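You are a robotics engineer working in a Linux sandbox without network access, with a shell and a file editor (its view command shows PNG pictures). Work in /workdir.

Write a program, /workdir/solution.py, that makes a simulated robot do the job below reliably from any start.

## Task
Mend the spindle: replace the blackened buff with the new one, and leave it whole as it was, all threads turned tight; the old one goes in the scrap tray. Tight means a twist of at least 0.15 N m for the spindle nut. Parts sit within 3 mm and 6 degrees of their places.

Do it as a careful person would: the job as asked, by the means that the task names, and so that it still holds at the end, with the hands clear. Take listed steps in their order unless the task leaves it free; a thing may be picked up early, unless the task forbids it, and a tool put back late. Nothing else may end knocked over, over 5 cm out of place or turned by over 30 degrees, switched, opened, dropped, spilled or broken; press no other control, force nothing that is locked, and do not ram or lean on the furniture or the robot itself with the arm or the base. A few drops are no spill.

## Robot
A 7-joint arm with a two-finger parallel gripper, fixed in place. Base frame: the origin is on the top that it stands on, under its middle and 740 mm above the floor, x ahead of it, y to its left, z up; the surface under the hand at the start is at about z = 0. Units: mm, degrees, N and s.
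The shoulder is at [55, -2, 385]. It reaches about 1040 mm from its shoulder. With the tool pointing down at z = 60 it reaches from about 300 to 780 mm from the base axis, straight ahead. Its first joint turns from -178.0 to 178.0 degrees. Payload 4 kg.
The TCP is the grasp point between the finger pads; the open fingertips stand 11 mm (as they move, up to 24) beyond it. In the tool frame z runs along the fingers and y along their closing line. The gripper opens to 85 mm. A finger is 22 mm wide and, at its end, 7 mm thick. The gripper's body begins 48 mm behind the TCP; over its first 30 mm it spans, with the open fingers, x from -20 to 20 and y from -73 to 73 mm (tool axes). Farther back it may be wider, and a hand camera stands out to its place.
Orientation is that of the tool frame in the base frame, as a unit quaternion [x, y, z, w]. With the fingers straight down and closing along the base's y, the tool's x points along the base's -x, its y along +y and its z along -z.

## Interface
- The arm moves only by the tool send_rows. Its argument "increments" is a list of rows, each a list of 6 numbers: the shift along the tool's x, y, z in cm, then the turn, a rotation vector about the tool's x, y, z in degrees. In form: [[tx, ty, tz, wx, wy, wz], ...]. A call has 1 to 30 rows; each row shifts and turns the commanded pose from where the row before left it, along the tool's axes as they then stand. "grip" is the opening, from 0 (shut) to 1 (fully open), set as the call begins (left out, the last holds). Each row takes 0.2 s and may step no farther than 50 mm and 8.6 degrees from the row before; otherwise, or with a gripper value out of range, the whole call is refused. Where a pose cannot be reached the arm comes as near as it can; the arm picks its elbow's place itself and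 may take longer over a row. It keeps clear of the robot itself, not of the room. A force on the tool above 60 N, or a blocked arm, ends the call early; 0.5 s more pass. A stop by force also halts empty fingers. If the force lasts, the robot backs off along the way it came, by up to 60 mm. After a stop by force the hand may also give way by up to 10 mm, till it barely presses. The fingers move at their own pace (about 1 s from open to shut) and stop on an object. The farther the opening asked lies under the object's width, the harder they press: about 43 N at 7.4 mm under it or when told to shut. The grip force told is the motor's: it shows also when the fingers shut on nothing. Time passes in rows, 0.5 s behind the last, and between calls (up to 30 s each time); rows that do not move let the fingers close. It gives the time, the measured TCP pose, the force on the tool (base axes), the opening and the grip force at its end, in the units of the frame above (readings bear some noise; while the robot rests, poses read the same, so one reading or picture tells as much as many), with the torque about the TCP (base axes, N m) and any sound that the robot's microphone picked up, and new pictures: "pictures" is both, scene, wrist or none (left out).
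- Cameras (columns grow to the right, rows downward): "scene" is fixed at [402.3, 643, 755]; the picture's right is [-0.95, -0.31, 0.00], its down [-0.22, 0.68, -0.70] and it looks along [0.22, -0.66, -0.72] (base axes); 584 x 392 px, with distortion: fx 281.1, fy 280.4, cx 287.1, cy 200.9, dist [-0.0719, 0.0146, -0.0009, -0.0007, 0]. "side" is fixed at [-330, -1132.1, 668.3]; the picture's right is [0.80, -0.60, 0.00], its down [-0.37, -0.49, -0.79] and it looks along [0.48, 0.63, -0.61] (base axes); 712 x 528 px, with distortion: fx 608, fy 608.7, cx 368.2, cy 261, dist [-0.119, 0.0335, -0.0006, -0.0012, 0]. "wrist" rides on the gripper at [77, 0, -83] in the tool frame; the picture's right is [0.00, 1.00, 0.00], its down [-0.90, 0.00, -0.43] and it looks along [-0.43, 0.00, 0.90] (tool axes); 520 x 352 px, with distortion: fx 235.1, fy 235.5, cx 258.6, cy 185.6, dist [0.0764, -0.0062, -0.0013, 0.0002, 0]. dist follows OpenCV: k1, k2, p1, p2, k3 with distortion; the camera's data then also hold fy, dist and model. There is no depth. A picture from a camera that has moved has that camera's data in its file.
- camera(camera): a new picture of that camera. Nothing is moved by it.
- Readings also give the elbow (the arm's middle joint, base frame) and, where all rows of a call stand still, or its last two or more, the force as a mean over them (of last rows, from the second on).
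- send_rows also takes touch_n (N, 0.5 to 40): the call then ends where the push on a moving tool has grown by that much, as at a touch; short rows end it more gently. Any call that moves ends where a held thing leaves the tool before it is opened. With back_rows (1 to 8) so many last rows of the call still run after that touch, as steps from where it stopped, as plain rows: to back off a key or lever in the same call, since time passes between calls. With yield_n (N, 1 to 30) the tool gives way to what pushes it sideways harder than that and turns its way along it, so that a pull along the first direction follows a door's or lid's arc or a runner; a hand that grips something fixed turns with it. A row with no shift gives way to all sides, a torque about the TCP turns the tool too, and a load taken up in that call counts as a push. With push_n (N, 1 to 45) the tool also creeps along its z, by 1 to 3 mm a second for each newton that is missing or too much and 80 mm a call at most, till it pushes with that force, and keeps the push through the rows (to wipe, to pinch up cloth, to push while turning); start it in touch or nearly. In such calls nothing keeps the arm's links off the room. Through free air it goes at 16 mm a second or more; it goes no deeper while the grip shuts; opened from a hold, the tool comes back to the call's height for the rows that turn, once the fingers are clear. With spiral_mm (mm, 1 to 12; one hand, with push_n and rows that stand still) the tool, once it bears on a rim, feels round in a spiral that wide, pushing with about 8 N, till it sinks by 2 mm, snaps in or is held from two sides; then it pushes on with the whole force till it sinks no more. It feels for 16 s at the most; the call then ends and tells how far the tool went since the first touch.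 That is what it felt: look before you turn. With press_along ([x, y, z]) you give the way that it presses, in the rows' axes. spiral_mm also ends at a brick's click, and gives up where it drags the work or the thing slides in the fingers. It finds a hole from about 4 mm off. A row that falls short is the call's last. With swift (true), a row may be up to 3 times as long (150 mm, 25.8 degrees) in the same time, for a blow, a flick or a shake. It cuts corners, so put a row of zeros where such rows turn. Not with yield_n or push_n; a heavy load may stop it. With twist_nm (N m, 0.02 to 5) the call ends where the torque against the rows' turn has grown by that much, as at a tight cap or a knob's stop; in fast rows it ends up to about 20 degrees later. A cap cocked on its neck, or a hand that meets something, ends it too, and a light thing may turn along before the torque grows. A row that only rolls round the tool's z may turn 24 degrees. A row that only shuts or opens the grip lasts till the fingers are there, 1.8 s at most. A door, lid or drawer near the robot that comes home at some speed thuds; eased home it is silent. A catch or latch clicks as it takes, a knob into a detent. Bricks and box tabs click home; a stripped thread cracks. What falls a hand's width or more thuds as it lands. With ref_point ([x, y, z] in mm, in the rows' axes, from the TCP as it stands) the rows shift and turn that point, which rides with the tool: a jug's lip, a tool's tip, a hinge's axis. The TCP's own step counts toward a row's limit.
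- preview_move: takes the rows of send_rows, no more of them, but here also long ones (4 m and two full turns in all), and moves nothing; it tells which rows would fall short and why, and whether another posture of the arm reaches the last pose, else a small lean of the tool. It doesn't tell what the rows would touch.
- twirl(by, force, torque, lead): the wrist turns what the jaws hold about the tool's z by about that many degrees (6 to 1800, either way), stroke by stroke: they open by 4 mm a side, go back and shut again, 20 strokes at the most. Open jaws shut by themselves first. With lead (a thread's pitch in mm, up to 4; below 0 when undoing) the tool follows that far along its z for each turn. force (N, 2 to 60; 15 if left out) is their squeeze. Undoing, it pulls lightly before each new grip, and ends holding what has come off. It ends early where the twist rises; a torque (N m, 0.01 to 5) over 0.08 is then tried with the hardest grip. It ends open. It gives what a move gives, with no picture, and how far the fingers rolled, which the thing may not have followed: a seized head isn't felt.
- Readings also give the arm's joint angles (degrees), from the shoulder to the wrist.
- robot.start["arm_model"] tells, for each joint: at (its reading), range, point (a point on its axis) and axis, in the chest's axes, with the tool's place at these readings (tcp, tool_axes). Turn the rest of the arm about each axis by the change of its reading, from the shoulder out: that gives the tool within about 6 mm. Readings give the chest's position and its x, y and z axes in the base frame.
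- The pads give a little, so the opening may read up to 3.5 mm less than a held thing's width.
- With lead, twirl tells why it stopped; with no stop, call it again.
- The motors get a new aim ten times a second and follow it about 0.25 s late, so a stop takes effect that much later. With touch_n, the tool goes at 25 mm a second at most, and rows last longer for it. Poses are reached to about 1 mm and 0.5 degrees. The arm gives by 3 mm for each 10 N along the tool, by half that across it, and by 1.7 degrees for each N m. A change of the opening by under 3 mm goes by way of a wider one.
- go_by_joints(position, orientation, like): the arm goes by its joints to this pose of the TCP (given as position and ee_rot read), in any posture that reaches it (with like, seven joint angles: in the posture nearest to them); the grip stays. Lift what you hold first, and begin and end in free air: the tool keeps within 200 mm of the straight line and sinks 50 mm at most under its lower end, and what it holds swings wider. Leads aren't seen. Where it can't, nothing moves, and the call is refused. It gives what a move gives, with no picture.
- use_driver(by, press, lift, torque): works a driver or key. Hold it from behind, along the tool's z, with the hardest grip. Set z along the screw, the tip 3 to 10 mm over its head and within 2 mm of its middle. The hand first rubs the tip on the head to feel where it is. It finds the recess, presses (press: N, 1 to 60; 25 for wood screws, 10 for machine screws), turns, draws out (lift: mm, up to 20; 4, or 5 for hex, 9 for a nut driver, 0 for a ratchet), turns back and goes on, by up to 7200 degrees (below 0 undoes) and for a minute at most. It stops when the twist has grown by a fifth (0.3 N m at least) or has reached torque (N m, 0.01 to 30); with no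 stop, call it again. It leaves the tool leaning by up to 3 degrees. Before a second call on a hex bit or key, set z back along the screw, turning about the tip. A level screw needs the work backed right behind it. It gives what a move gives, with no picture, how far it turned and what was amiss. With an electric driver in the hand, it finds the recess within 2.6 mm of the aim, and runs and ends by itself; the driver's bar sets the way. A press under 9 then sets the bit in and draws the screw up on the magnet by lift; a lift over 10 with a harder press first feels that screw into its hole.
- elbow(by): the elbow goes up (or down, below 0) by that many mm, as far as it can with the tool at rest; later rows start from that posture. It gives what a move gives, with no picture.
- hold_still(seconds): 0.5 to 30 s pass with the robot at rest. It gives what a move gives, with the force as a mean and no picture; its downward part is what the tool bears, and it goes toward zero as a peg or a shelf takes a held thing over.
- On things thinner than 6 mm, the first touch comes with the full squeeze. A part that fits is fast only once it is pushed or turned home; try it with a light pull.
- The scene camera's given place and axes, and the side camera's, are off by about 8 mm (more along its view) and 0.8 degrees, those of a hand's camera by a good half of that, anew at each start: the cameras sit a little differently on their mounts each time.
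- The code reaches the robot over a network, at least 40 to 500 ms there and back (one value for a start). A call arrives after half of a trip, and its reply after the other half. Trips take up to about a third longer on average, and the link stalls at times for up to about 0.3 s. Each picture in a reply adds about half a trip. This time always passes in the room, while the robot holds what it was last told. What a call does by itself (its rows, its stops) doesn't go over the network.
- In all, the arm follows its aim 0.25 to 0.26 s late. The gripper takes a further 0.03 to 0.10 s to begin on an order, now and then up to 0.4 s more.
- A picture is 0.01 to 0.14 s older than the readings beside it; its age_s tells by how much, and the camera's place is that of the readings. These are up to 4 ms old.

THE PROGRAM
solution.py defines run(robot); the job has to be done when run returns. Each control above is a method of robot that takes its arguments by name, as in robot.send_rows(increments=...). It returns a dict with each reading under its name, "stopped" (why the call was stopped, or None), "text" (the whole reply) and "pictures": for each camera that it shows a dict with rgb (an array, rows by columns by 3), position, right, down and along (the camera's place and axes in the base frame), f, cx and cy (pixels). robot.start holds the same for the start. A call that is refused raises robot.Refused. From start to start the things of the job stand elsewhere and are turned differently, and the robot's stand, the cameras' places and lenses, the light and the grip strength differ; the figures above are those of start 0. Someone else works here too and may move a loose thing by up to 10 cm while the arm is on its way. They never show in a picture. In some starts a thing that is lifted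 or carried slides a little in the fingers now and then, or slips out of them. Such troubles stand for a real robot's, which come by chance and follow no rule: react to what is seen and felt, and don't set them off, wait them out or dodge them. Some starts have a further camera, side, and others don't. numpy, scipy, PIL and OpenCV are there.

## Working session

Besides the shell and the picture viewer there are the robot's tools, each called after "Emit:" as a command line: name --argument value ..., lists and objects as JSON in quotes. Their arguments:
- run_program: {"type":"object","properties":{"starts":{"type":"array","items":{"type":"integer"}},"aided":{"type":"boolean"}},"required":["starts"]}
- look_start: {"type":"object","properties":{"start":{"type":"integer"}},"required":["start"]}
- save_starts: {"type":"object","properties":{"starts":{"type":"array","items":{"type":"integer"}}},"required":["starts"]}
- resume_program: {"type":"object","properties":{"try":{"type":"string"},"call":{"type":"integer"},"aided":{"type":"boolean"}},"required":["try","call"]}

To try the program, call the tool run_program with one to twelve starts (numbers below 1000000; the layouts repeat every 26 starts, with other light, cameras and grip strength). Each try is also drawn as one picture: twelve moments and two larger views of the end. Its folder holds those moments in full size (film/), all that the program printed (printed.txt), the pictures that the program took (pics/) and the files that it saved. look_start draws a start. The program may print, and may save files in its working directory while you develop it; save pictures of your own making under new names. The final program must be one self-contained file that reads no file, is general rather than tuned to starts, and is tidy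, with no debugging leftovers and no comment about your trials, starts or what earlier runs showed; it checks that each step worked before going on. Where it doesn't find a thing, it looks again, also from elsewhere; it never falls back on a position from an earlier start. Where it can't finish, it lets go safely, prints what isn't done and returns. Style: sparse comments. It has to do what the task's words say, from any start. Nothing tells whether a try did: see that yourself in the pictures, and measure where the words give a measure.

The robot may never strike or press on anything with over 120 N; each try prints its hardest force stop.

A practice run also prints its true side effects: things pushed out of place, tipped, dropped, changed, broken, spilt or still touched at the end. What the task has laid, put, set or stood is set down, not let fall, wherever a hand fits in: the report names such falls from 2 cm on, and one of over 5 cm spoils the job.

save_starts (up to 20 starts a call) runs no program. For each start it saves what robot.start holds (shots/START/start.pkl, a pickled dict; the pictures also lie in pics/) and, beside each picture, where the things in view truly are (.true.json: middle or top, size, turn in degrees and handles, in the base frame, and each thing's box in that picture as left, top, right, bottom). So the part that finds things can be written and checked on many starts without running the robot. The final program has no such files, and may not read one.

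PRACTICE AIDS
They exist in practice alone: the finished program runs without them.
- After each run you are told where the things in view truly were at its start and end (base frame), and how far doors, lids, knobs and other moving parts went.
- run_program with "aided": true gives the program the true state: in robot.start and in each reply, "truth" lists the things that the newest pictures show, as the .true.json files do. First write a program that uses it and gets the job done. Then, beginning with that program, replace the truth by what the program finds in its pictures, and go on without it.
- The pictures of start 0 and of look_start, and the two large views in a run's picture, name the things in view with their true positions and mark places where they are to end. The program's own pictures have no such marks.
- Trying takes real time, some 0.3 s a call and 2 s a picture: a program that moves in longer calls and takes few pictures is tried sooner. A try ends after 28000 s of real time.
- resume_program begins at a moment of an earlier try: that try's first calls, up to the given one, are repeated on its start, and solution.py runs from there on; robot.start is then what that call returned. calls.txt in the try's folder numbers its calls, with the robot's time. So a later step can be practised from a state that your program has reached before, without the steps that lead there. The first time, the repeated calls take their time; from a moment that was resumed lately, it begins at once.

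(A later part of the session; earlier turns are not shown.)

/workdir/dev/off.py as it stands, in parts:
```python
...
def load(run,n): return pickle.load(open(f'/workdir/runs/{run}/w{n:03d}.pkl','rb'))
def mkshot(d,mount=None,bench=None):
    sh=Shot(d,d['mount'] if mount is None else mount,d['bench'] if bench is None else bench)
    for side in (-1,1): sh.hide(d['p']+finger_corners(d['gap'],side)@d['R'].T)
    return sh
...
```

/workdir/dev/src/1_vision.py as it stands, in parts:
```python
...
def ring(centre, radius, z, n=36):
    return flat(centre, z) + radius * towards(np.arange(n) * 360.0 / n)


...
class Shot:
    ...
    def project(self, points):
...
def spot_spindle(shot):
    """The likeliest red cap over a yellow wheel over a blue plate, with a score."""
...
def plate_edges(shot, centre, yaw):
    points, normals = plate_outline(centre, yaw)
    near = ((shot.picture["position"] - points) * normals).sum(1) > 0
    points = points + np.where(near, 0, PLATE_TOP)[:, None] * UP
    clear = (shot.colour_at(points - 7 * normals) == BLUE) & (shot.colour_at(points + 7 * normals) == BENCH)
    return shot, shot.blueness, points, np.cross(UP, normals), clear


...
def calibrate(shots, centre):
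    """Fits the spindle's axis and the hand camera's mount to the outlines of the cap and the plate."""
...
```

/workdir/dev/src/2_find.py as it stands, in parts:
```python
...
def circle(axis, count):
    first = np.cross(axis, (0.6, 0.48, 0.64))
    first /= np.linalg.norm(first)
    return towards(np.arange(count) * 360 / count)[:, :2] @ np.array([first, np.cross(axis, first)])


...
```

```bash
cd /workdir; cat dev/src/4_job.py
```

```text
SPINDLE_TIP = 155.0
OVER_SPINDLE = 205.0
CAMERA = np.array([77.0, 0.0, -83.0])
BUFF_TILT = 35.0  # straight from above, the palm would meet the spindle's tip before the fingers reach a buff
ASIDE = 75.0  # a leaning hand heads this far left, with the wrist bent and away from the leaflet
THREAD_START, PITCH = 134.5, 1.25
STROKE, STROKE_FROM = 192.0, -72.0
LEAD = PITCH * STROKE / 360
STROKES = int((THREAD_START - NUT.seat) / LEAD) + 1
TIGHT = 0.28
STACK = (CAP, NUT, FLANGE, COTTON, SPACER)
Grip = namedtuple("Grip", "pose point heading tilt width ready")


def tilt_range(part):
    """How far the hand leans either way over the bench; the flange cannot lie on its side and goes over at once."""
    return (-40.0, 72.0) if part is FLANGE else (-25.0, 58.0)


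def righting(part, axis):
    """For a held part's axis in tool axes: the hand's tilt that brings it nearest upright, and the lean left."""
    if abs(axis[1]) > 0.7:
        return 0.0, 90.0
    upright, ends = np.degrees(np.arctan2(axis[0], -axis[2])), tilt_range(part)
    tilt = min((*ends, float(np.clip(upright, *ends))), key=lambda tilt: abs(wrap(upright - tilt)))
    return tilt, abs(wrap(upright - tilt))


class Job:
    def __init__(self, robot):
        self.arm = Arm(robot)
        self.start_pictures = robot.start["pictures"]
        self.mount, self.bench, self.top = np.zeros(6), None, None
        self.spindle = self.plate_yaw = self.plate_bias = self.tray = self.grasp = self.buff_spot = None
        self.mounted = {part: part.seat for part in (OLD_BUFF, *STACK)}
        self.places = {}
        self.upset = set()

    # Looking

    def shot(self):
        arm = self.arm
        picture = (arm.reply.get("pictures") or {}).get("wrist") or arm.robot.camera(camera="wrist")["pictures"]["wrist"]
        shot = Shot(picture, self.mount, self.bench)
        for side in (-1, 1):
            shot.hide(arm.p + finger_corners(arm.gap, side) @ arm.axes.T)
        return shot

    def look(self, p, heading, tilt=0.0, **options):
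        if self.top:
            self.travel(p, heading, tilt, still=2, pictures="wrist", **options)
        else:
            self.arm.go(p, heading, tilt, still=2, pictures="wrist", **options)
        return self.shot()

    def overviews(self, centre):
        heading = bearing(centre)
        yield self.look(flat(centre - 60 * towards(heading), 370), heading, gap=85)
        yield self.look(flat(centre + 20 * towards(heading), 350), heading, 20)

    def spindle_guesses(self):
        yield from sorted((spot_spindle(Shot(p)) for p in self.start_pictures.values()), key=lambda g: -g[0])
        ahead, height = bearing(self.arm.p), max(self.arm.p[2], 350)
        for swing in (0, -30, 30):
            for turn in (0, 75, -75):
                p = flat(470 * towards(ahead + swing), height)
                yield spot_spindle(self.look(p, ahead + swing + turn, 12))

    def survey(self):
        for score, guess in self.spindle_guesses():
            if score < 0.25:
                continue
            shots = list(self.overviews(guess))
            (score, centre), (other_score, other) = map(spot_spindle, shots)
            if min(score, other_score) < 0.25 or np.linalg.norm(centre - other) > 25:
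                continue
            heading = bearing(centre)
            self.arm.go(flat(centre, 260), heading)
            shots += [self.look(flat(centre, OVER_SPINDLE), heading + turn) for turn in (100, 15, -70)]
            score, close = spot_spindle(shots[3])
            if score < 0.25:
                continue
            self.spindle, self.plate_yaw, self.mount, quality = calibrate(shots, close)
            if quality > 0.6:
                break
        else:
            raise Failed("the spindle was not found")
        self.bench = shots[1].bench
        self.top = Worktop(shots, self.spindle, self.arm.shoulder)
        self.tray = find_tray(shots[1])
        if self.tray is None:
            self.tray = self.search_tray()
        for shot in shots:
            pose = find_upright(shot, BUFF, candidates(shot, BUFF, self.spindle, 480, self.on_worktop))
            if pose:
                self.places[BUFF] = pose.base
                break
        else:
            self.places[BUFF] = self.spindle - 180 * towards(heading)
            self.locate(BUFF)
        self.buff_spot = next(self.spots(BUFF), None)

    def on_worktop(self, p):
        return (self.top.at(self.top.from_tall, p) > -10 and self.top.at(self.top.from_edge, p) > 0
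                and apart(p, self.spindle) > 28 and 230 < np.hypot(*p[:2]) < 950)

    def views_round(self, near):
        """Pictures of the bench round the place, then of all the bench."""
        p = flat(near * np.clip(np.hypot(*near[:2]), 420, 660) / np.hypot(*near[:2]), 300)
        for turn in (0, 80, -70):
            yield self.look(p, bearing(near) + turn, 15, gap=85)
        ahead = bearing(self.spindle)
        for reach in (680, 400):
            for turn in (0, 80, -70):
                yield self.look(flat(reach * towards(ahead), 340), ahead + turn, 15)

    def close_view(self, near, side, back=0):
        """A picture of the place from as close as the hand has room, turned to this side and so far back."""
        options = []
        for rank, (height, tilt, more) in enumerate(((110, 0, 0), (205, 0, 0), (170, 25, 110), (205, 0, -90))):
            for turn in range(-120, 121, 20):
                heading = bearing(near) + turn
                p, axes = flat(near - (back + more) * towards(heading), height), orientation(heading, tilt)
                if self.room(p, axes, np.vstack([HAND, FINGERS])) > 10:
                    hidden = self.top.clearance(np.linspace(flat(near, 15), p + axes @ CAMERA, 12)[3:]) < 20
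                    options.append((20 * rank + 0.1 * abs(turn - side) + 50 * hidden, p, heading, tilt))
        if not options:
            return None
        return self.look(*min(options, key=lambda option: option[0])[1:], gap=70)

    def cleared(self, shot, part):
        """Masks in the picture what could be mistaken for the part."""
        plate = shot.covered(square(self.spindle, PLATE_HALF + 4, self.plate_yaw, PLATE_TOP)) & (shot.colour == BLUE)
        if plate.any():
            shot.colour[plate & (shot.light > np.median(shot.light[plate]) - 0.25)] = PLATE
        for radius, low, high in ((20, PLATE_TOP, 40), (28, 40, 52), (14, 52, 66), (8, 66, SPINDLE_TIP)):
            shot.hide(np.vstack([ring(self.spindle, radius, z) for z in (low, high)]))
        known = {**self.places, **{other: flat(self.spindle, z) for other, z in self.mounted.items()}}
        for other, p in known.items():
            if other is not part and set(other.colours) & set(part.colours):
                shot.hide(np.vstack([ring(p, other.radius + 2, p[2] + z) for z in (0, other.height)]))
        if part is CAP:
            shot.hide(np.vstack([square(self.tray.centre, TRAY_HALF + 1, self.tray.yaw, z) for z in (0, TRAY_TOP + 1)]))
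        return shot

    def search_tray(self):
        for shot in self.views_round(self.spindle + 180 * towards(bearing(self.spindle))):
            tray = find_tray(shot)
            if tray:
                return tray
        raise Failed("the scrap tray was not found")

    def sightings(self, part):
        """Where the part was last, twice, then the places where something like it shows."""
        near, seen = self.places[part], []
        yield from (near, near)
        for shot in self.views_round(near):
            found = candidates(self.cleared(shot, part), part, near, 520, self.on_worktop)
            for match, pose in sorted((resting_poses([shot], part, p)[0] for _, p in found), key=lambda fit: -fit[0]):
                if match > 0.4 and all(apart(pose.base, p) > 25 for p in seen):
                    seen.append(pose.base)
                    yield flat(middle(part, pose))

    def measure(self, part, near, side):
        """The part's pose if it shows near this place, else None, and the picture."""
        shot = self.close_view(near, side)
        found = candidates(self.cleared(shot, part), part, near, 130, self.on_worktop) if shot else []
        upright = find_upright(shot, part, found)
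        if upright and part not in self.upset and overlap([shot], part, upright.base)(upright) > 0.6:
            return upright, shot
        fits = [(*resting_poses([shot], part, p)[0], p) for _, p in found]
        match, pose, place = max(fits, key=lambda fit: fit[0] - apart(fit[2], near) / 1000, default=(0, None, None))
        if match < 0.4 or apart(middle(part, pose), near) > 20:
            return (pose if match >= 0.4 else None), shot
        above = self.close_view(near, side, CAMERA[0])
        shots = [shot, self.cleared(above, part)] if above else [shot]
        return find_tumbled(shots, part, place), shots[-1]

    def locate(self, part):
        for near, side in zip(self.sightings(part), cycle((0, 80, -80))):
            for _ in range(3):
                pose, shot = self.measure(part, near, side)
                if pose is None:
                    break
                last, near = near, flat(middle(part, pose), body(part, pose)[:, 2].min())
                if apart(near, last) <= 20:
                    self.places[part] = near
                    return pose, shot
        raise Failed(f"the {part.name} was not found")

    # Moving about

    def room(self, p, axes, shape=HAND):
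        """How far the hand stays from what stands tall; 0 if the pose is out of reach."""
        return self.top.clearance(p + shape @ axes.T) if self.arm.reaches(p, axes) else 0

    def finger_room(self, part, points):
        """How far the points stay from the low things round a loose part."""
        from_tray = outside_square(points, self.tray.centre, TRAY_HALF, self.tray.yaw)
        solids = [(outside_square(points, self.spindle, PLATE_HALF, self.plate_yaw), GROUNDS[PLATE]),
                  (apart(points, self.spindle) - BUFF.radius, SPINDLE_TIP),
                  (-4 - from_tray if self.in_tray(self.places[part]) else from_tray, TRAY_TOP),
                  (self.top.at(self.top.from_board, points) - 2, GROUNDS[WOOD] - 4)]
        solids += [(apart(points, p) - other.radius, p[2] + other.height)
                   for other, p in self.places.items() if other is not part]
        return min(np.maximum(beside, points[:, 2] + 3 - top).min() for beside, top in solids)

    def in_tray(self, p):
        return outside_square(p, self.tray.centre, TRAY_HALF, self.tray.yaw) < 0

    def travel(self, p, heading, tilt=0.0, **options):
        """Goes up, across at the lowest height that is clear, and down; if need be, it turns nearer the base."""
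        arm, shape = self.arm, np.vstack([HAND, FINGERS])
        here, goal = (arm.aim, *angles(arm.aim_axes)), (p, heading, tilt)

        def at_ease(place, heading, _):
            out = flat(place - arm.shoulder)
            return place + out * (np.clip(np.linalg.norm(out), 420, 620) / np.linalg.norm(out) - 1), heading, 0.0

        def faults(route):
            way = [pose for leg in zip(route, route[1:]) for pose in arm.poses(*leg, 12)]
            return (10 * sum(self.top.clearance(q + shape @ axes.T) < 9 for q, axes in way)
                    + sum(not arm.reaches(*pose) for pose in way))

        routes = []
        for height in (90.0, OVER_SPINDLE, 260.0, 330.0):
            start, end = ((flat(q, max(q[2], height)), h, t) for q, h, t in (here, goal))
            routes += [(faults(route), route) for route in ([start, end], [start, at_ease(*start), at_ease(*end), end])]
            if min(count for count, _ in routes) == 0:
                break
        start, *across = min(routes, key=lambda route: route[0])[1]
        if start[0][2] > here[0][2] + 3:
            arm.go(start[0])
        for pose in [*(across if across[-1][0][2] > p[2] else across[:-1]), goal]:
            arm.go(*pose, **(options if pose is goal else {"gap": options.get("gap")}))
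            if "passed its" in (arm.stopped or ""):
                raise Failed("the hand met something on its way")

    def headings(self, p, tilt, best):
        """The headings, with their costs, at which the hand has room over this place."""
        for turn in range(-120, 121, 15):
            heading = bearing(p) + turn
            axes = orientation(heading, tilt)
            room = self.room(flat(p, 2) - 15 * axes[:, 2], axes)
            if room > 8:
                yield 0.1 * abs(turn - best) + max(30 - room, 0), heading

    def spots(self, part, blocked=()):
        others = [(p, other.radius) for other, p in self.places.items() if other is not part]
        others += [(p, part.radius + 15) for p in blocked]
        if self.buff_spot is not None and part is not BUFF:
            others.append((self.buff_spot, BUFF.radius))
        tilt = self.work_heading(part)[1]
        for spot in self.top.spots(part, others):
            if any(cost < 4 + 8 * (tilt == 0) for cost, _ in self.headings(spot, tilt, ASIDE * (tilt > 0))):
                yield spot

    # Holding

    def close_on(self, part, pose, width):
        arm = self.arm
        arm.set_gap(width - 10)
        if abs(arm.gap - width) > 3.5:
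            arm.set_gap(min(width + 14, 85))
            return False
        axis = pose.axis @ arm.axes
        axis = axis * ([1, 0, 1] if abs(axis[1]) < 0.7 else [0, 1, 0])
        axis /= np.linalg.norm(axis)
        self.grasp = Pose((middle(part, pose) - arm.p) @ arm.axes * [1, 0, 1] - part.height / 2 * axis, axis)
        arm.held, arm.width = part, width
        return True

    def let_go(self, room=12):
        self.arm.held = None
        self.arm.set_gap(self.arm.width + room)

    def holding_at(self, place, heading):
        """The TCP's pose that stands the held part on this place, as near upright as the hand allows."""
        tilt = righting(self.arm.held, self.grasp.axis)[0]
        axes = orientation(heading, tilt)
        points, fingers = body(self.arm.held, self.grasp) @ axes.T, finger_points(self.arm.width) @ axes.T
        return place - flat(points.mean(0), min(points[:, 2].min(), fingers[:, 2].min())), heading, tilt

    def grips(self, part, pose, shot):
        """The ways to grip a loose part, best first; those that can stand it up count for more."""
        clutter = shot.edgy() & ~ndimage.binary_dilation(shot.covered(body(part, pose)), iterations=5)
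        options = []
        for turn, tilt in product(range(-160, 161, 5), (0, BUFF_TILT, -12, 20, 50, -25, tilt_range(part)[0])):
            heading = bearing(pose.base) + turn
            axes = orientation(heading, tilt)
            seen_as = min([pose] + [turned_over(part, pose)] * (part not in ONE_WAY),
                          key=lambda way: righting(part, way.axis @ axes)[1])
            askew, width = np.degrees(np.arcsin(abs(pose.axis @ axes[:, 1]))), part.width
            if part is FLANGE and lean(pose) > 15:
                width = 2 * part.radius
            elif askew > 45:
< truncated lines 299-308 >
...ing(tip, 3, self.places[part][2] + 3, 6) for tip in fingers])
                    cost = (2 * askew + 0.6 * righting(part, seen_as.axis @ axes)[1] + (not ready) * (14 + 0.15 * abs(tilt))
                            + max(30 - room, 0) + 10 * max(4 - finger_room, 0) + 3 * abs(shift)
                            + 100 * clutter[shot.pixels(landing)].mean() + 0.1 * abs(turn - ASIDE * (tilt > 20)))
                    options.append((cost, Grip(seen_as, p, heading, tilt, width, ready)))
                if finger_room > 4:
                    break
        return [grip for _, grip in sorted(options, key=lambda option: option[0])]

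    def pick(self, part, grip):
        arm, p = self.arm, grip.point
        above = p + max(30, body(part, grip.pose)[:, 2].max() - p[2] + 30) * UP
        self.travel(above + 4 * UP, grip.heading, grip.tilt, gap=grip.width + 12)
        arm.go_exactly(above, grip.heading, grip.tilt)
        if np.linalg.norm(arm.p - above) < 3:
            arm.go(p, step=5, touch_n=4)
            if arm.stopped:
                arm.go_z(arm.p[2] + 1.5)
            if arm.p[2] < p[2] + 7 and self.close_on(part, grip.pose, grip.width):
                del self.places[part]
        arm.go_z(max(90, above[2]), step=20)
        return arm.held is part

    def fetch(self, part):
        """Takes a loose part up ready for the spindle, standing it on a free spot first if need be."""
        missed, unfit = [], []
        for _ in range(10):
            pose, shot = self.locate(part)
            if part is OLD_BUFF and self.in_tray(middle(part, pose)):
                return
            grips = self.grips(part, pose, shot)
            if not grips:
                break
            missed = [old for old in missed if apart(middle(part, old.pose), middle(part, pose)) < 10]
            grip = next((grip for grip in grips if all(
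                abs(wrap(grip.heading - old.heading)) + abs(grip.tilt - old.tilt) > 25 for old in missed)), grips[0])
            self.upset.add(part)
            if not self.pick(part, grip):
                missed.append(grip)
            elif grip.ready:
                return self.upset.remove(part)
            else:
                missed, unfit = [], unfit + ([pose.base] if lean(pose) == 0 else [])
                self.park(part, ASIDE, unfit)
        raise Failed(f"the {part.name} could not be picked up")

    def set_down(self, place, heading, room=12, slack=7):
        """Lowers the held part till it touches and lets go; False if that is more than slack too soon."""
        arm, part = self.arm, self.arm.held
        p, heading, tilt = self.holding_at(place, heading)
        self.travel(p + 30 * UP, heading, tilt)
        arm.go(p - 8 * UP, step=3, touch_n=3)
        if arm.p[2] < p[2] + slack:
            if arm.p[2] > p[2] + 5:
                self.upset.add(part)
            self.let_go(room)
            self.places[part] = place
        arm.go_z(max(90, arm.p[2] + 30))
        return arm.held is None

    def park(self, part, turn=None, blocked=()):
        """Sets the part on a free spot; a second early touch means that it has slid down in the fingers."""
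        arm, tilt = self.arm, righting(part, self.grasp.axis)[0]
        if turn is None:
            turn = wrap(angles(arm.aim_axes)[0] - bearing(arm.aim))
        for slack in (7, 25, 25):
            spot, heading = next(((spot, heading) for limit in (12, 99) for spot in self.spots(part, blocked)
                                  for cost, heading in sorted(self.headings(spot, tilt, turn)) if cost < limit),
                                 (None, None))
            if spot is None:
                break
            if self.set_down(spot, heading, slack=slack):
                return
            blocked = [*blocked, spot]
        raise Failed(f"there is no room to set the {part.name} down")

    def look_at_tray(self):
        for _ in range(3):
            ahead = bearing(self.tray.centre)
            shot = self.look(flat(self.tray.centre - 150 * towards(ahead), 230), ahead + 35, BUFF_TILT)
            tray = find_tray(shot)
            self.tray = tray or self.search_tray()
            if tray:
                return shot
        raise Failed("the scrap tray was not found")

    def scrap(self, part):
        self.look_at_tray()
        ahead = bearing(self.tray.centre)
        for inward, turn in ((0, 35), (0, 25), (10, 25), (20, 25), (20, 10), (0, 60), (0, 90)):
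            place = flat(self.tray.centre - inward * towards(ahead), GROUNDS[RED])
            p, heading, tilt = self.holding_at(place, ahead + turn)
            if self.room(p, orientation(heading, tilt)) > 8 and self.set_down(place, heading, 9, 12):
                break
        else:
            raise Failed("the scrap tray is out of reach")
        if not candidates(self.look_at_tray(), part, self.tray.centre, 70, self.in_tray):
            raise Mishap(f"the {part.name} does not show in the tray")

    # At the spindle

    def work_heading(self, part):
        return (bearing(self.spindle) + ASIDE, BUFF_TILT) if part in (BUFF, OLD_BUFF) else (bearing(self.spindle), 0.0)

    def arrive(self):
        """Goes over the spindle and measures it anew, for its stand is loose."""
        for _ in range(4):
            shot = self.look(flat(self.spindle, OVER_SPINDLE), bearing(self.spindle))
            fit = fit_plate(shot, self.spindle, self.plate_yaw, 0)
            if fit is None and plate_match(shot, self.spindle, self.plate_yaw) < 0.25:
                fit = fit_plate(shot, self.spindle, self.plate_yaw, 104)
            if fit is None:
                break
            centre, self.plate_yaw = fit
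            if self.plate_bias is None and np.linalg.norm(centre - self.spindle) < 2:
                self.plate_bias = centre - self.spindle
            shift = centre - (0 if self.plate_bias is None else self.plate_bias) - self.spindle
            if np.linalg.norm(shift) > 0.8:
                self.spindle = self.top.spindle = self.spindle + shift
            if np.linalg.norm(shift) < 6:
                break
        self.arm.tidy_posture()

    def feel_on_spindle(self, part):
        """The height of the part's underside if it is on the shaft, else None."""
        arm, gap = self.arm, max(part.width - 9, 13)
        heading, tilt = self.work_heading(part)
        arm.go_z(max(arm.aim[2], OVER_SPINDLE), step=20)
        self.arrive()
        p = grip_point(part, Pose(flat(self.spindle, part.seat), UP), heading, tilt, gap)
        on_top = p + (part.height - part.grip + fingertip(part.width)) * UP
        arm.go_exactly(flat(p, OVER_SPINDLE), heading, tilt, gap=gap)
        arm.go(on_top - 7 * UP, step=5, touch_n=4)
        z = part.seat + max(arm.p[2] - on_top[2], 0) if arm.stopped else None
        arm.go_z(OVER_SPINDLE, step=20)
        return z

    def take_off(self, part):
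        arm = self.arm
        self.arrive()
        heading, tilt = self.work_heading(part)
        pose = Pose(flat(self.spindle, self.mounted[part]), UP)
        p = grip_point(part, pose, heading, tilt, part.width)
        arm.go(flat(p, OVER_SPINDLE), heading, tilt, gap=part.width + 16)
        arm.go_exactly(p + 22 * UP, heading, tilt)
        arm.go(p, step=5, touch_n=5)
        if arm.stopped:
            arm.go_z(arm.p[2] + 1)
        if arm.p[2] > p[2] + 6 or not self.close_on(part, pose, part.width):
            raise Mishap(f"the fingers find no hold on the {part.name}")
        if part is NUT and (pose.base[2] < THREAD_START - 3 or not self.comes_free()):
            self.unscrew()
        del self.mounted[part]
        arm.go_z(OVER_SPINDLE, step=10)

    def rewind(self, turn, z):
        """Opens the fingers and brings them round to this turn, counted counterclockwise from straight ahead."""
        arm, ahead = self.arm, bearing(self.spindle)
        arm.go(flat(self.spindle, z), ahead + turn, gap=NUT.width + 9, first=1, still=1)
        if np.linalg.norm(arm.p - arm.aim) > 1.2:
            arm.go_exactly(flat(self.spindle, z), ahead + turn)

    def comes_free(self):
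        """Pulls on the nut, gently enough not to lift the stand."""
        arm = self.arm
        z = arm.aim[2]
        for lift in (1, 2, 3, 4.5, 6, 8):
            arm.go_z(z + lift, still=3)
            if arm.force[2] < -2.5:
                arm.go_z(z)
                return False
        return True

    def unscrew(self):
        arm = self.arm
        self.let_go(9)
        for stroke in range(2 * STROKES):
            self.rewind(STROKE_FROM, min(NUT.seat + stroke * LEAD, THREAD_START) + NUT.grip)
            # The push of the first stroke keeps the stand from turning along.
            arm.roll(-STROKE, lift=-2.0 * (stroke == 0), rise=LEAD, gap=NUT.width - 8)
            if stroke + 1 >= STROKES and self.comes_free():
                self.grasp, arm.held = Pose(NUT.grip * UP, -UP), NUT
                return
        raise Failed("the nut does not come off")

    def slide_on(self, part, seat):
        """Lowers the held part over the shaft until its underside is at seat; False if it does not go."""
        arm = self.arm
        for _ in range(2):
            self.arrive()
            p, heading, tilt = self.holding_at(flat(self.spindle, SPINDLE_TIP + 9), self.work_heading(part)[0])
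            home = p[2] - (SPINDLE_TIP + 9 - seat)
            if tilt > 10:
                arm.go(flat(p, OVER_SPINDLE), heading, tilt)
            arm.go_exactly(p, heading, tilt)
            for _ in range(4):
                arm.go_z(home - 4, step=4, touch_n=5)
                z = arm.p[2]
                if z < home + 4:
                    if arm.stopped or arm.force[2] > 2 or part is not NUT:
                        return True
                    break  # the nut has sunk past the thread's start without meeting it
                arm.feel_for_hole(4 if z > p[2] - 14 else 2)
                if arm.p[2] > z - 2:
                    break
            arm.go_z(OVER_SPINDLE, step=10)
        return False

    def put_on(self, part):
        if not self.slide_on(part, THREAD_START if part is NUT else part.seat + 2 * (part is CAP)):
            self.park(part)
            raise Mishap(f"the {part.name} does not go on the spindle")
        if part is CAP:
            self.press_cap()
        self.let_go(9)
        self.mounted[part] = part.seat
        if part is NUT:
            self.screw_on()
        self.arm.go_z(OVER_SPINDLE, step=20)

    def screw_on(self):
        arm = self.arm
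        for stroke in range(2 * STROKES):
            z = max(THREAD_START - stroke * LEAD, NUT.seat) + NUT.grip
            self.rewind(STROKE_FROM + STROKE, z)
            arm.roll(STROKE, lift=-1.5, rise=-LEAD, gap=NUT.width - 3.5, twist_nm=0.12)
            if arm.stopped:
                self.rewind(STROKE_FROM + STROKE - 60, z)
                if self.tighten():
                    return self.check_nut()
        self.let_go(9)
        raise Mishap("the nut does not come tight")

    def tighten(self):
        arm = self.arm
        arm.roll(0, lift=-2.5, gap=0)
        twists = [0.0]
        for _ in range(24):
            arm.roll(4 if twists[-1] < 0.08 else 1.5)
            twists.append(arm.twist)
            if min(twists[-2:]) > TIGHT:
                return True
        return np.median(twists[-5:]) > 0.2

    def check_nut(self):
        """Feels the nut's top with the fingertips, one on each side of the shaft."""
        arm = self.arm
        top, gap = NUT.seat + NUT.height, 15
        arm.set_gap(NUT.width + 9)
        arm.go_z(top + fingertip(gap) + 12, step=10)
        arm.go(flat(self.spindle, top + fingertip(gap) + 9), bearing(self.spindle), gap=gap, still=3)
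        arm.go_z(top + fingertip(gap) - 4, step=1.5, touch_n=3)
        error = arm.p[2] - fingertip(gap) - top
        if abs(error) > 2.5:
            raise Mishap(f"the nut is tight {error:.1f} mm from its seat")

    def press_cap(self):
        arm = self.arm
        arm.heard = arm.heard.rpartition("pop")[2]
        for _ in range(3):
            if "snap" in arm.heard:
                return
            arm.go_z(arm.p[2] - 9, step=1.5, touch_n=16, still=2)
            if "snap" not in arm.heard:
                arm.feel_for_hole(2)
        if "snap" not in arm.heard:
            raise Failed("the cap does not click home")

    # The job

    def recover(self, part):
        """Finds out whether the part is on the shaft or must be sought on the bench."""
        arm = self.arm
        arm.held, where = None, flat(arm.p)
        self.mounted.pop(part, None)
        self.upset.add(part)
        arm.go_z(max(arm.aim[2], 90) + 2)
        if part in self.places:
            return
        z = self.feel_on_spindle(part) if apart(where, self.spindle) < 30 else None
        if z is None:
            self.places[part] = where
        else:
            self.mounted[part] = z

    def carry(self, part, deliver):
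        for _ in range(6):
            try:
                if part in self.mounted:
                    self.take_off(part)
                else:
                    self.fetch(part)
                return deliver(part) if self.arm.held else None
            except Mishap as mishap:
                reason = str(mishap)
                self.recover(part)
        raise Failed(reason)

    def inspect(self):
        for turn in (0, 60, -60):
            score, place = spot_spindle(self.look(flat(self.spindle, OVER_SPINDLE), bearing(self.spindle) + turn, gap=85))
            if score > 0.25 and apart(place, self.spindle) < 6:
                return
        raise Failed("the cap does not show on the spindle")

    def steps(self):
        yield "find the spindle, the new buff and the tray", self.survey
        for part in STACK:
            yield f"take the {part.name} off", lambda part=part: self.carry(part, self.park)
        yield "put the blackened buff in the tray", lambda: self.carry(OLD_BUFF, self.scrap)
        for part in (BUFF, *STACK[::-1]):
            yield f"put the {part.name} on", lambda part=part: self.carry(part, self.put_on)
        yield "see that the spindle stands whole", self.inspect

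    def withdraw(self):
        """Sets down what the hand still holds, opens it and lifts it clear."""
        arm = self.arm
        with suppress(Mishap):
            try:
                if arm.held:
                    self.park(arm.held)
            except Failed:
                arm.go_z(10, step=4, touch_n=3)
        arm.held = None
        arm.set_gap(min(arm.gap + 10, 85))
        arm.go_z(max(arm.p[2], 300))


def run(robot):
    job = Job(robot)
    steps = list(job.steps())
    for done, (_, step) in enumerate(steps):
        try:
            step()
        except Exception as trouble:
            print(f"Stopped: {trouble}. Not done: " + "; ".join(name for name, _ in steps[done:]) + ".")
            break
    else:
        print("The spindle is mended and the blackened buff is in the scrap tray.")
    job.withdraw()
```

```bash
cd /workdir; cat dev/build.sh dev/off.py dev/cls.py dev/maps.py dev/ed.py; ls dev
```

```text
#!/bin/bash
# build.sh final | build.sh [INJECT [LAST]]
cd /workdir/dev; cat src/*.py > /workdir/solution.py
[ "$1" = final ] || sed "s/^INJECT = False; LAST = 99/INJECT = ${1:-False}; LAST = ${2:-99}/" wrap.py >> /workdir/solution.py
python3 -c "exec(open('/workdir/solution.py').read())" && wc -l /workdir/solution.py
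import sys,pickle,glob,time,numpy as np
exec(''.join(open(f).read() for f in sorted(glob.glob('/workdir/dev/src/*.py'))))
np.set_printoptions(precision=2,suppress=True,linewidth=200)
PARTS={p.name:p for p in (CAP,NUT,FLANGE,COTTON,SPACER,OLD_BUFF,BUFF)}
TN={'cap':'tip cap','nut':'spindle nut','flange':'clamp flange','cotton wheel':'stitched cotton wheel','spacer':'wheel spacer','new buff':'buff','blackened buff':'blackened buff'}
def load(run,n): return pickle.load(open(f'/workdir/runs/{run}/w{n:03d}.pkl','rb'))
def mkshot(d,mount=None,bench=None):
    sh=Shot(d,d['mount'] if mount is None else mount,d['bench'] if bench is None else bench)
    for side in (-1,1): sh.hide(d['p']+finger_corners(d['gap'],side)@d['R'].T)
    return sh
class R: start=pickle.load(open('/workdir/shots/0/start.pkl','rb'))
def job(run,n):
    d=load(run,n); j=Job(R); j.mount,j.bench,j.spindle=d['mount'],d['bench'],d['spindle']
    ds=[pickle.load(open(f,'rb')) for f in sorted(glob.glob(f'/workdir/runs/{run}/w*.pkl'))[:20]]
    ds=[x for x in ds if x['bench'] is None][-5:]
    j.top=Worktop([mkshot(x,d["mount"]) for x in ds],j.spindle,j.arm.shoulder)
    st=d['state']; j.plate_yaw=st['plate_yaw']; j.tray=st['tray'] and Tray(*st['tray'])
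    j.places={PARTS[k]:v for k,v in st['places'].items()}; j.mounted={PARTS[k]:v for k,v in st['mounted'].items()}
    return j,d,mkshot(d)
exec(open('/workdir/dev/off.py').read())
PAL=np.uint8([(60,90,70),(255,255,255),(0,255,255),(0,0,255),(160,100,40),(255,255,0),(255,0,0),(0,255,0),(40,0,40),(120,120,255),(255,0,255)])
rows=[]
for a in sys.argv[1:]:
    r,ks=a.split(':')
    fs=sorted(glob.glob(f'/workdir/runs/{r}/w*.pkl'))
    row=[]
    for k in ks.split(','):
        d=pickle.load(open(fs[int(k)],'rb')); sh=mkshot(d)
        row+= [d['rgb'],PAL[sh.colour]]
    rows.append(np.hstack(row))
im=np.vstack(rows)
cv2.imwrite('/tmp/a.png',im[...,::-1])
exec(open('/workdir/dev/off.py').read())
import re
ims=[]
for r in sys.argv[1:]:
    ds=[pickle.load(open(f,'rb')) for f in sorted(glob.glob(f'/workdir/runs/{r}/w*.pkl'))[:20]]
    ds=[x for x in ds if x['bench'] is None][-5:]
    shots=[mkshot(x) for x in ds]
    sc,c=spot_spindle(shots[3]); sp,yaw,mount,q=calibrate(shots,c)
    top=Worktop(shots,sp,np.array([55,0,385.]))
    seen=np.array([s.colour_at(top.cells)!=UNSEEN for s in shots]).any(0)
    im=np.zeros(top.bare.shape+(3,),np.uint8); im[seen]=(70,70,70); im[top.from_edge>0]+=np.uint8((0,30,0)); im[top.bare]=(60,140,90); im[top.from_tall<0]=(255,255,255); im[top.from_board==0]=(160,100,40)
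    T={}
    for x in ds: T.update(x['truth'])
    im=cv2.resize(im,None,fx=1.8,fy=1.8,interpolation=cv2.INTER_NEAREST)
    px=lambda p:tuple(np.rint(((np.array(p)[:2]-top.cells[0,0,:2])/4*1.8)[::-1]).astype(int).tolist())
    t=T.get('spindle leaflet')
    if t:
        if not ims: print(t)
        c=np.array(t['centre']); a=towards(t['turn']) if 'turn' in t else towards(t['yaw']); b=np.cross(UP,a); s=np.array(t['size'])/2
        cv2.polylines(im,[np.array([px(c+i*s[0]*a+j*s[1]*b) for i,j in((1,1),(1,-1),(-1,-1),(-1,1))])],True,(255,0,0),1)
    cv2.circle(im,px(sp),6,(0,0,255),-1); cv2.circle(im,px((0,0)),10,(255,255,0),1)
    cv2.putText(im,r,(5,15),0,0.5,(255,255,0))
    ims.append(im)
while len(ims)%4: ims.append(ims[0]*0)
cv2.imwrite('/tmp/a.png',np.vstack([np.hstack(ims[i:i+4]) for i in range(0,len(ims),4)])[...,::-1])
def edit(p):
    global s,path
    path='/workdir/dev/'+p; s=open(path).read()
def save(): open(path,'w').write(s)
def swap(start,end,new):
    global s
    a=s.index(start); b=s.index(end,a) if end else len(s)
    s=s[:a]+new+s[b:]
def rep(a,b):
    global s
    assert a in s,a
    s=s.replace(a,b)
build.sh
cls.py
colshare.py
colstat.py
e1.py
e2.py
e3.py
e4.py
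e5.py
e6.py
e7.py
e8.py
ed.py
lg.sh
lg2.py
lib0.py
maps.py
mont.py
off.py
pairs.py
seg.py
src
t_cal.py
t_cal2.py
t_gen.py
t_grip.py
t_h.py
t_held.py
t_loc.py
t_map.py
t_plate.py
t_q.py
t_rim.py
wrap.py
```

```bash
cd /workdir; cat dev/wrap.py; cat dev/t_cal2.py; cat > /tmp/v.py <<'E'
exec(open('/workdir/dev/off.py').read())
r='025_start213'
ds=[pickle.load(open(f,'rb')) for f in sorted(glob.glob(f'/workdir/runs/{r}/w*.pkl'))[:20]]
ds=[x for x in ds if x['bench'] is None][-5:]
shots=[mkshot(x) for x in ds]
print([ (s, spot_spindle(x)) for s,x in enumerate(shots)])
for x in ds: print({k:v for k,v in x['truth'].items() if k in ('tip cap','spindle','polishing spindle')})
print(ds[0]['truth'].keys())
sc,c=spot_spindle(shots[3]); sp,yaw,mount,q=calibrate(shots,c); print(sp,yaw,mount,q)
ims=[]
for sh in shots:
    im=cv2.resize(sh.picture['rgb'],None,fx=1.3,fy=1.3)
    _,_,pts,_,used=plate_edges(sh,sp,yaw)
    for p,u in zip(sh.project(pts)*1.3,used): cv2.circle(im,(int(p[0]),int(p[1])),1,(255,255,0) if u else (255,0,255),-1)
    for p in sh.project(ring(sp,9,159))*1.3: cv2.circle(im,(int(p[0]),int(p[1])),1,(0,255,0),-1)
    ims.append(im)
ims.append(ims[0]*0)
cv2.imwrite('/tmp/a.png',np.vstack([np.hstack(ims[:3]),np.hstack(ims[3:])])[...,::-1])
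E
python3 /tmp/v.py
```

```text
# ---- development wrapper ----
import pickle as _pk, traceback as _tb, sys as _sys
np.set_printoptions(precision=1, suppress=True, linewidth=200)
_log = None
_N = {'cap':'tip cap','nut':'spindle nut','flange':'clamp flange','cotton wheel':'stitched cotton wheel','spacer':'wheel spacer','new buff':'buff','blackened buff':'blackened buff'}
def L(*a):
    print(*a, file=_log, flush=True)
class _Spy:
    def __init__(s, r):
        s.r = r; s.start = r.start; s.Refused = r.Refused; s.n = 0; s.T = {}; s.rel = None; s.done = set(); s.rng = np.random.default_rng(int(abs(r.start['pictures']['wrist']['rgb'].astype(int).sum())))
    def __getattr__(s, name):
        f = getattr(s.r, name)
        def call(**k):
            o = None; a = _job.arm
            if INJECT and name == 'send_rows' and a.held and 'grip' not in k and not {'push_n', 'twist_nm'} & set(k) and _phase not in s.done and k.get('touch_n') != 3:
                rows = k['increments']
                for i, row in enumerate(rows):
                    if any(row) and np.abs(row[:3]).max() > 0.25 and s.rng.random() < 0.07:
                        s.done.add(_phase); L('INJECT', a.held.name, i, len(rows))
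                        if i: f(increments=rows[:i])
                        f(increments=rows[i:i + 2], grip=min(1, (a.width + 8) / 85))
                        o = dict(f(increments=[[0.0] * 6], grip=(a.width - 10) / 85)); o['stopped'] = 'row 1: the held thing left the tool (injected)'
                        break
            if o is None: o = f(**k)
            s.n += 1
            fr = _sys._getframe(1); who = []
            while fr and len(who) < 9:
                n = fr.f_code.co_name
                if n not in ('send', 'inner', '<lambda>', 'carry', 'run', '_run', '<listcomp>', '<genexpr>') and fr.f_globals is globals(): who.append(n)
                fr = fr.f_back
            opt = {a: (round(b * 85) if a == 'grip' else b) for a, b in k.items() if a not in ('increments', 'pictures', 'press_along')}
            if 'position' in o:
                h, t = angles(Rotation.from_quat(o['ee_rot']).as_matrix())
                L(s.n, o['clock'], '/'.join(who[::-1]), len(k.get('increments', [])), opt or '', np.array(o['position']), f'h{h:.0f} t{t:.0f}', 'F', np.array(o.get('mean force', o['force'])), 'Mz', o['ft_torque'][2], 'g', o['finger_gap'],
                  'q', np.round(o['joint angles']).astype(int)[[2, 4, 5, 6]], (o['stopped'] or '').partition(': ')[2][:34], o.get('heard', ''), [v for a, v in o.items() if 'out of reach' in a] or '')
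            else: L(s.n, name, o.get('text', '')[:200] if name != 'camera' else '')
            a = _job.arm; hn = a.held and _N[a.held.name]
            for t in o.get('truth') or []:
                c = t.get('centre') or t.get('top')
                if t['name'] == 'wheel spacer' and 57 < c[2] < 61 and _job.spindle is not None and np.hypot(*(np.array(c) - _job.spindle)[:2]) < 4 and t.get('tilt') == 0: continue
                old = s.T.get(t['name']); new = (c, t.get('tilt'))
                if t['name'] == hn and 'position' in o:
                    rel = (np.array(c) - o['position']) @ Rotation.from_quat(o['ee_rot']).as_matrix()
                    if s.rel is None or s.rel[0] != hn: s.rel = (hn, rel); L('      HELD', hn, rel, t.get('tilt'))
                    elif np.abs(rel - s.rel[1]).max() > 1.9: L('      SLID', hn, rel, rel - s.rel[1], c, t.get('tilt')); s.rel = (hn, rel)
                    s.T[t['name']] = ([0, 0, -999], 0); continue
                if old is None or np.abs(np.array(old[0]) - new[0]).max() > 1.5 or abs((old[1] or 0) - (new[1] or 0)) > 1:
                    L('      TRUE' if old is None or old[0][2] == -999 else '      MOVED', t['name'], *new); s.T[t['name']] = new
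            if not hn: s.rel = None
            if (o.get('pictures') or {}).get('wrist'):
                d = dict(o['pictures']['wrist']); a = _job.arm
                if 'position' in o: d.update(p=np.array(o['position']), R=Rotation.from_quat(o['ee_rot']).as_matrix(), gap=o['finger_gap'])
                else: d.update(p=a.p, R=a.axes, gap=a.gap)
                d.update(truth={t['name']: t for t in o.get('truth') or []}, mount=_job.mount, bench=_job.bench, held=a.held and a.held.name, grasp=_job.grasp and tuple(_job.grasp), spindle=_job.spindle, who=who, part=_phase and _phase[0], state=dict(plate_yaw=_job.plate_yaw, tray=_job.tray and tuple(_job.tray), places={q.name: v for q, v in _job.places.items()}, mounted={q.name: v for q, v in _job.mounted.items()}))
                _pk.dump(d, open(f'w{s.n:03d}.pkl', 'wb'))
            return o
        return call
def _short(v):
    if isinstance(v, Part): return v.name
    if isinstance(v, (float, np.floating)): return f'{v:.2f}'
    if isinstance(v, np.ndarray): return np.array2string(v, precision=2)
    if isinstance(v, (tuple, list)): return '(' + ' '.join(_short(x) for x in v) + ')'
    return str(v) if v is None or isinstance(v, (bool, int, str, np.bool_)) else '.'
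def _trace(ns, name):
    f = ns[name] if isinstance(ns, dict) else getattr(ns, name)
    def inner(*a, **k):
        r = f(*a, **k); L('    #', name, _short([x for x in a if isinstance(x, Part)]), '->', _short(r)); return r
    ns.__setitem__(name, inner) if isinstance(ns, dict) else setattr(ns, name, inner)
for _n in ('calibrate', 'find_upright', 'find_tumbled', 'find_tray', 'spot_spindle', 'find_fallen', 'fit_plate'):
    if _n in globals(): _trace(globals(), _n)
for _n in ('pick', 'tighten', 'feel_on_spindle', 'set_down', 'slide_on'):
    if hasattr(Job, _n): _trace(Job, _n)
INJECT = False; LAST = 99
_phase = None
_carry = Job.carry
def _c(self, part, deliver):
    global _phase
    _phase = (part.name, deliver.__name__); L('STEP', *_phase)
    try: _carry(self, part, deliver)
    except Failed as e:
        L('FAILED', e)
        if not INJECT or deliver.__name__ == 'put_on': raise
        print('dev: failed', e); self.withdraw()
Job.carry = _c
_steps = Job.steps
def _drill(self, part):
    spy = self.arm.robot; rng = spy.rng; first = [True]
    def dropit(part):
        if not first: return self.park(part)
        first.clear(); a = self.arm
        h = bearing(self.spindle); d = towards(rng.uniform(0, 360)); r = rng.uniform(10, 110)
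        self.travel(flat(self.spindle + (r - 40) * d, OVER_SPINDLE), h, righting(part, self.grasp.axis)[0])
        rows = [[*((20 if rng.random() < .5 else 35) * d @ a.aim_axes / 10), 0, 0, 0]] * 2
        a.send(rows); L('INJECT', part.name, round(r))
        a.held = None; a.send(rows[:1], a.width + 8); a.held = part
        raise Mishap(part.name)
    if part.name in _lost: return
    try: _carry(self, part, dropit)
    except Failed as e:
        L('FAILED', e); print('dev: failed', e); _lost.add(part.name); self.withdraw()
_lost = set()
def _mysteps(self):
    if LAST > 0: return list(_steps(self))[:LAST]
    def one(p):
        global _phase
        _phase = (p.name, 'drill'); L('STEP', *_phase); _drill(self, p)
    return list(_steps(self))[:6] + [('drill', lambda p=p: one(p)) for p in ([FLANGE, FLANGE, FLANGE, CAP] * 2 if LAST == -50 else ([NUT, CAP, SPACER, FLANGE, NUT, CAP, SPACER, COTTON] * 4)[:-LAST])]
def _logged(f):
    def g():
        try: f()
        except Exception: L(_tb.format_exc()); raise
    return g
Job.steps = lambda self: [(n, _logged(f)) for n, f in _mysteps(self)]
_init = Job.__init__
def _i(self, robot):
    global _job
    _job = self; _init(self, robot)
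Job.__init__ = _i
_run = run
def run(robot):
    global _log
    _log = open('log.txt', 'w')
    try: _run(_Spy(robot))
    except Exception:
        L(_tb.format_exc()); print(_tb.format_exc()[-600:])
import sys,pickle,glob,json,time,numpy as np
exec(open('/workdir/dev/src/1_vision.py').read())
np.set_printoptions(precision=2,suppress=True,linewidth=170)
ims=[]
for d in ['/workdir/runs/010_start1','/workdir/runs/010_start8']:
    P=[pickle.load(open(f'{d}/v{i}.pkl','rb')) for i in range(5)]
    shots=[Shot(p) for p in P]; c=np.mean([spot_spindle(s)[1] for s in shots[3:]],0)
    keep={}
    fe=fit_edges
    def spy(model,*a):
        keep['m']=model; r=fe(model,*a); keep['x']=r[0]; return r
    fit_edges=spy; C,yaw,m,q=calibrate(shots,c); fit_edges=fe
    out=keep['m'](keep['x'])
    for i,s in enumerate(shots):
        uv=s.project(flat(C,60)); o=(uv-[80,80]).astype(int).clip(0); K=4
        im=cv2.resize(s.picture['rgb'][o[1]:o[1]+170,o[0]:o[0]+160],None,fx=K,fy=K,interpolation=cv2.INTER_CUBIC)
        for sh,img,p,t,u in out[2*i:2*i+2]:
            n,pl,st=sh.edges(img,p,t,2); px=sh.project(p); r=pl-(px*n).sum(1)
            print(i,np.round(r[u][::3],1))
            for a,b,uu in zip(px,px+n*r[:,None],u):
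                if uu:
                    cv2.circle(im,tuple(((a-o+.5)*K).astype(int)),1,(255,255,255),-1); cv2.circle(im,tuple(((b-o+.5)*K).astype(int)),1,(255,0,255),-1)
        if i in (1,2,3): ims.append(cv2.resize(im,(560,595)))
cv2.imwrite('/tmp/a.png',np.vstack([np.hstack(ims[:3]),np.hstack(ims[3:])])[...,::-1])
[(0, (np.float64(1.0), array([  73.79, -572.41,    0.  ]))), (1, (np.float64(0.7222222222222222), array([  74.18, -570.77,    0.  ]))), (2, (np.float64(0.5787037037037037), array([  62.82, -586.66,    0.  ]))), (3, (np.float64(0.5555555555555556), array([  69.49, -572.78,    0.  ]))), (4, (np.float64(0.6018518518518519), array([  83.95, -579.07,    0.  ])))]
{'tip cap': {'name': 'tip cap', 'centre': [73.0, -584.0, 153.0], 'size': [18.0, 18.0, 20.0], 'yaw': -113.0, 'tilt': 0, 'foot_top_z': [143.0, 163.0]}}
{'tip cap': {'name': 'tip cap', 'centre': [73.0, -584.0, 153.0], 'size': [18.0, 18.0, 20.0], 'yaw': -113.0, 'tilt': 0, 'foot_top_z': [143.0, 163.0]}}
{'tip cap': {'name': 'tip cap', 'centre': [73.0, -584.0, 153.0], 'size': [18.0, 18.0, 20.0], 'yaw': -113.0, 'tilt': 0, 'foot_top_z': [143.0, 163.0]}}
{'tip cap': {'name': 'tip cap', 'centre': [73.0, -584.0, 153.0], 'size': [18.0, 18.0, 20.0], 'yaw': -113.0, 'tilt': 0, 'foot_top_z': [143.0, 163.0]}}
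{'tip cap': {'name': 'tip cap', 'centre': [73.0, -584.0, 153.0], 'size': [18.0, 18.0, 20.0], 'yaw': -113.0, 'tilt': 0, 'foot_top_z': [143.0, 163.0]}}
dict_keys(['spindle stand', 'green abrasive wheel', 'buff', 'stitched cotton wheel', 'clamp flange', 'spindle nut', 'tip cap', 'blackened buff', 'worn tray', 'spares board', 'spindle leaflet', 'scrap tray'])
[  68.48 -568.48    0.  ] 66.78821999783118 [-4.37  3.92  4.2   0.25  1.36  0.11] 0.6301369863013698
```

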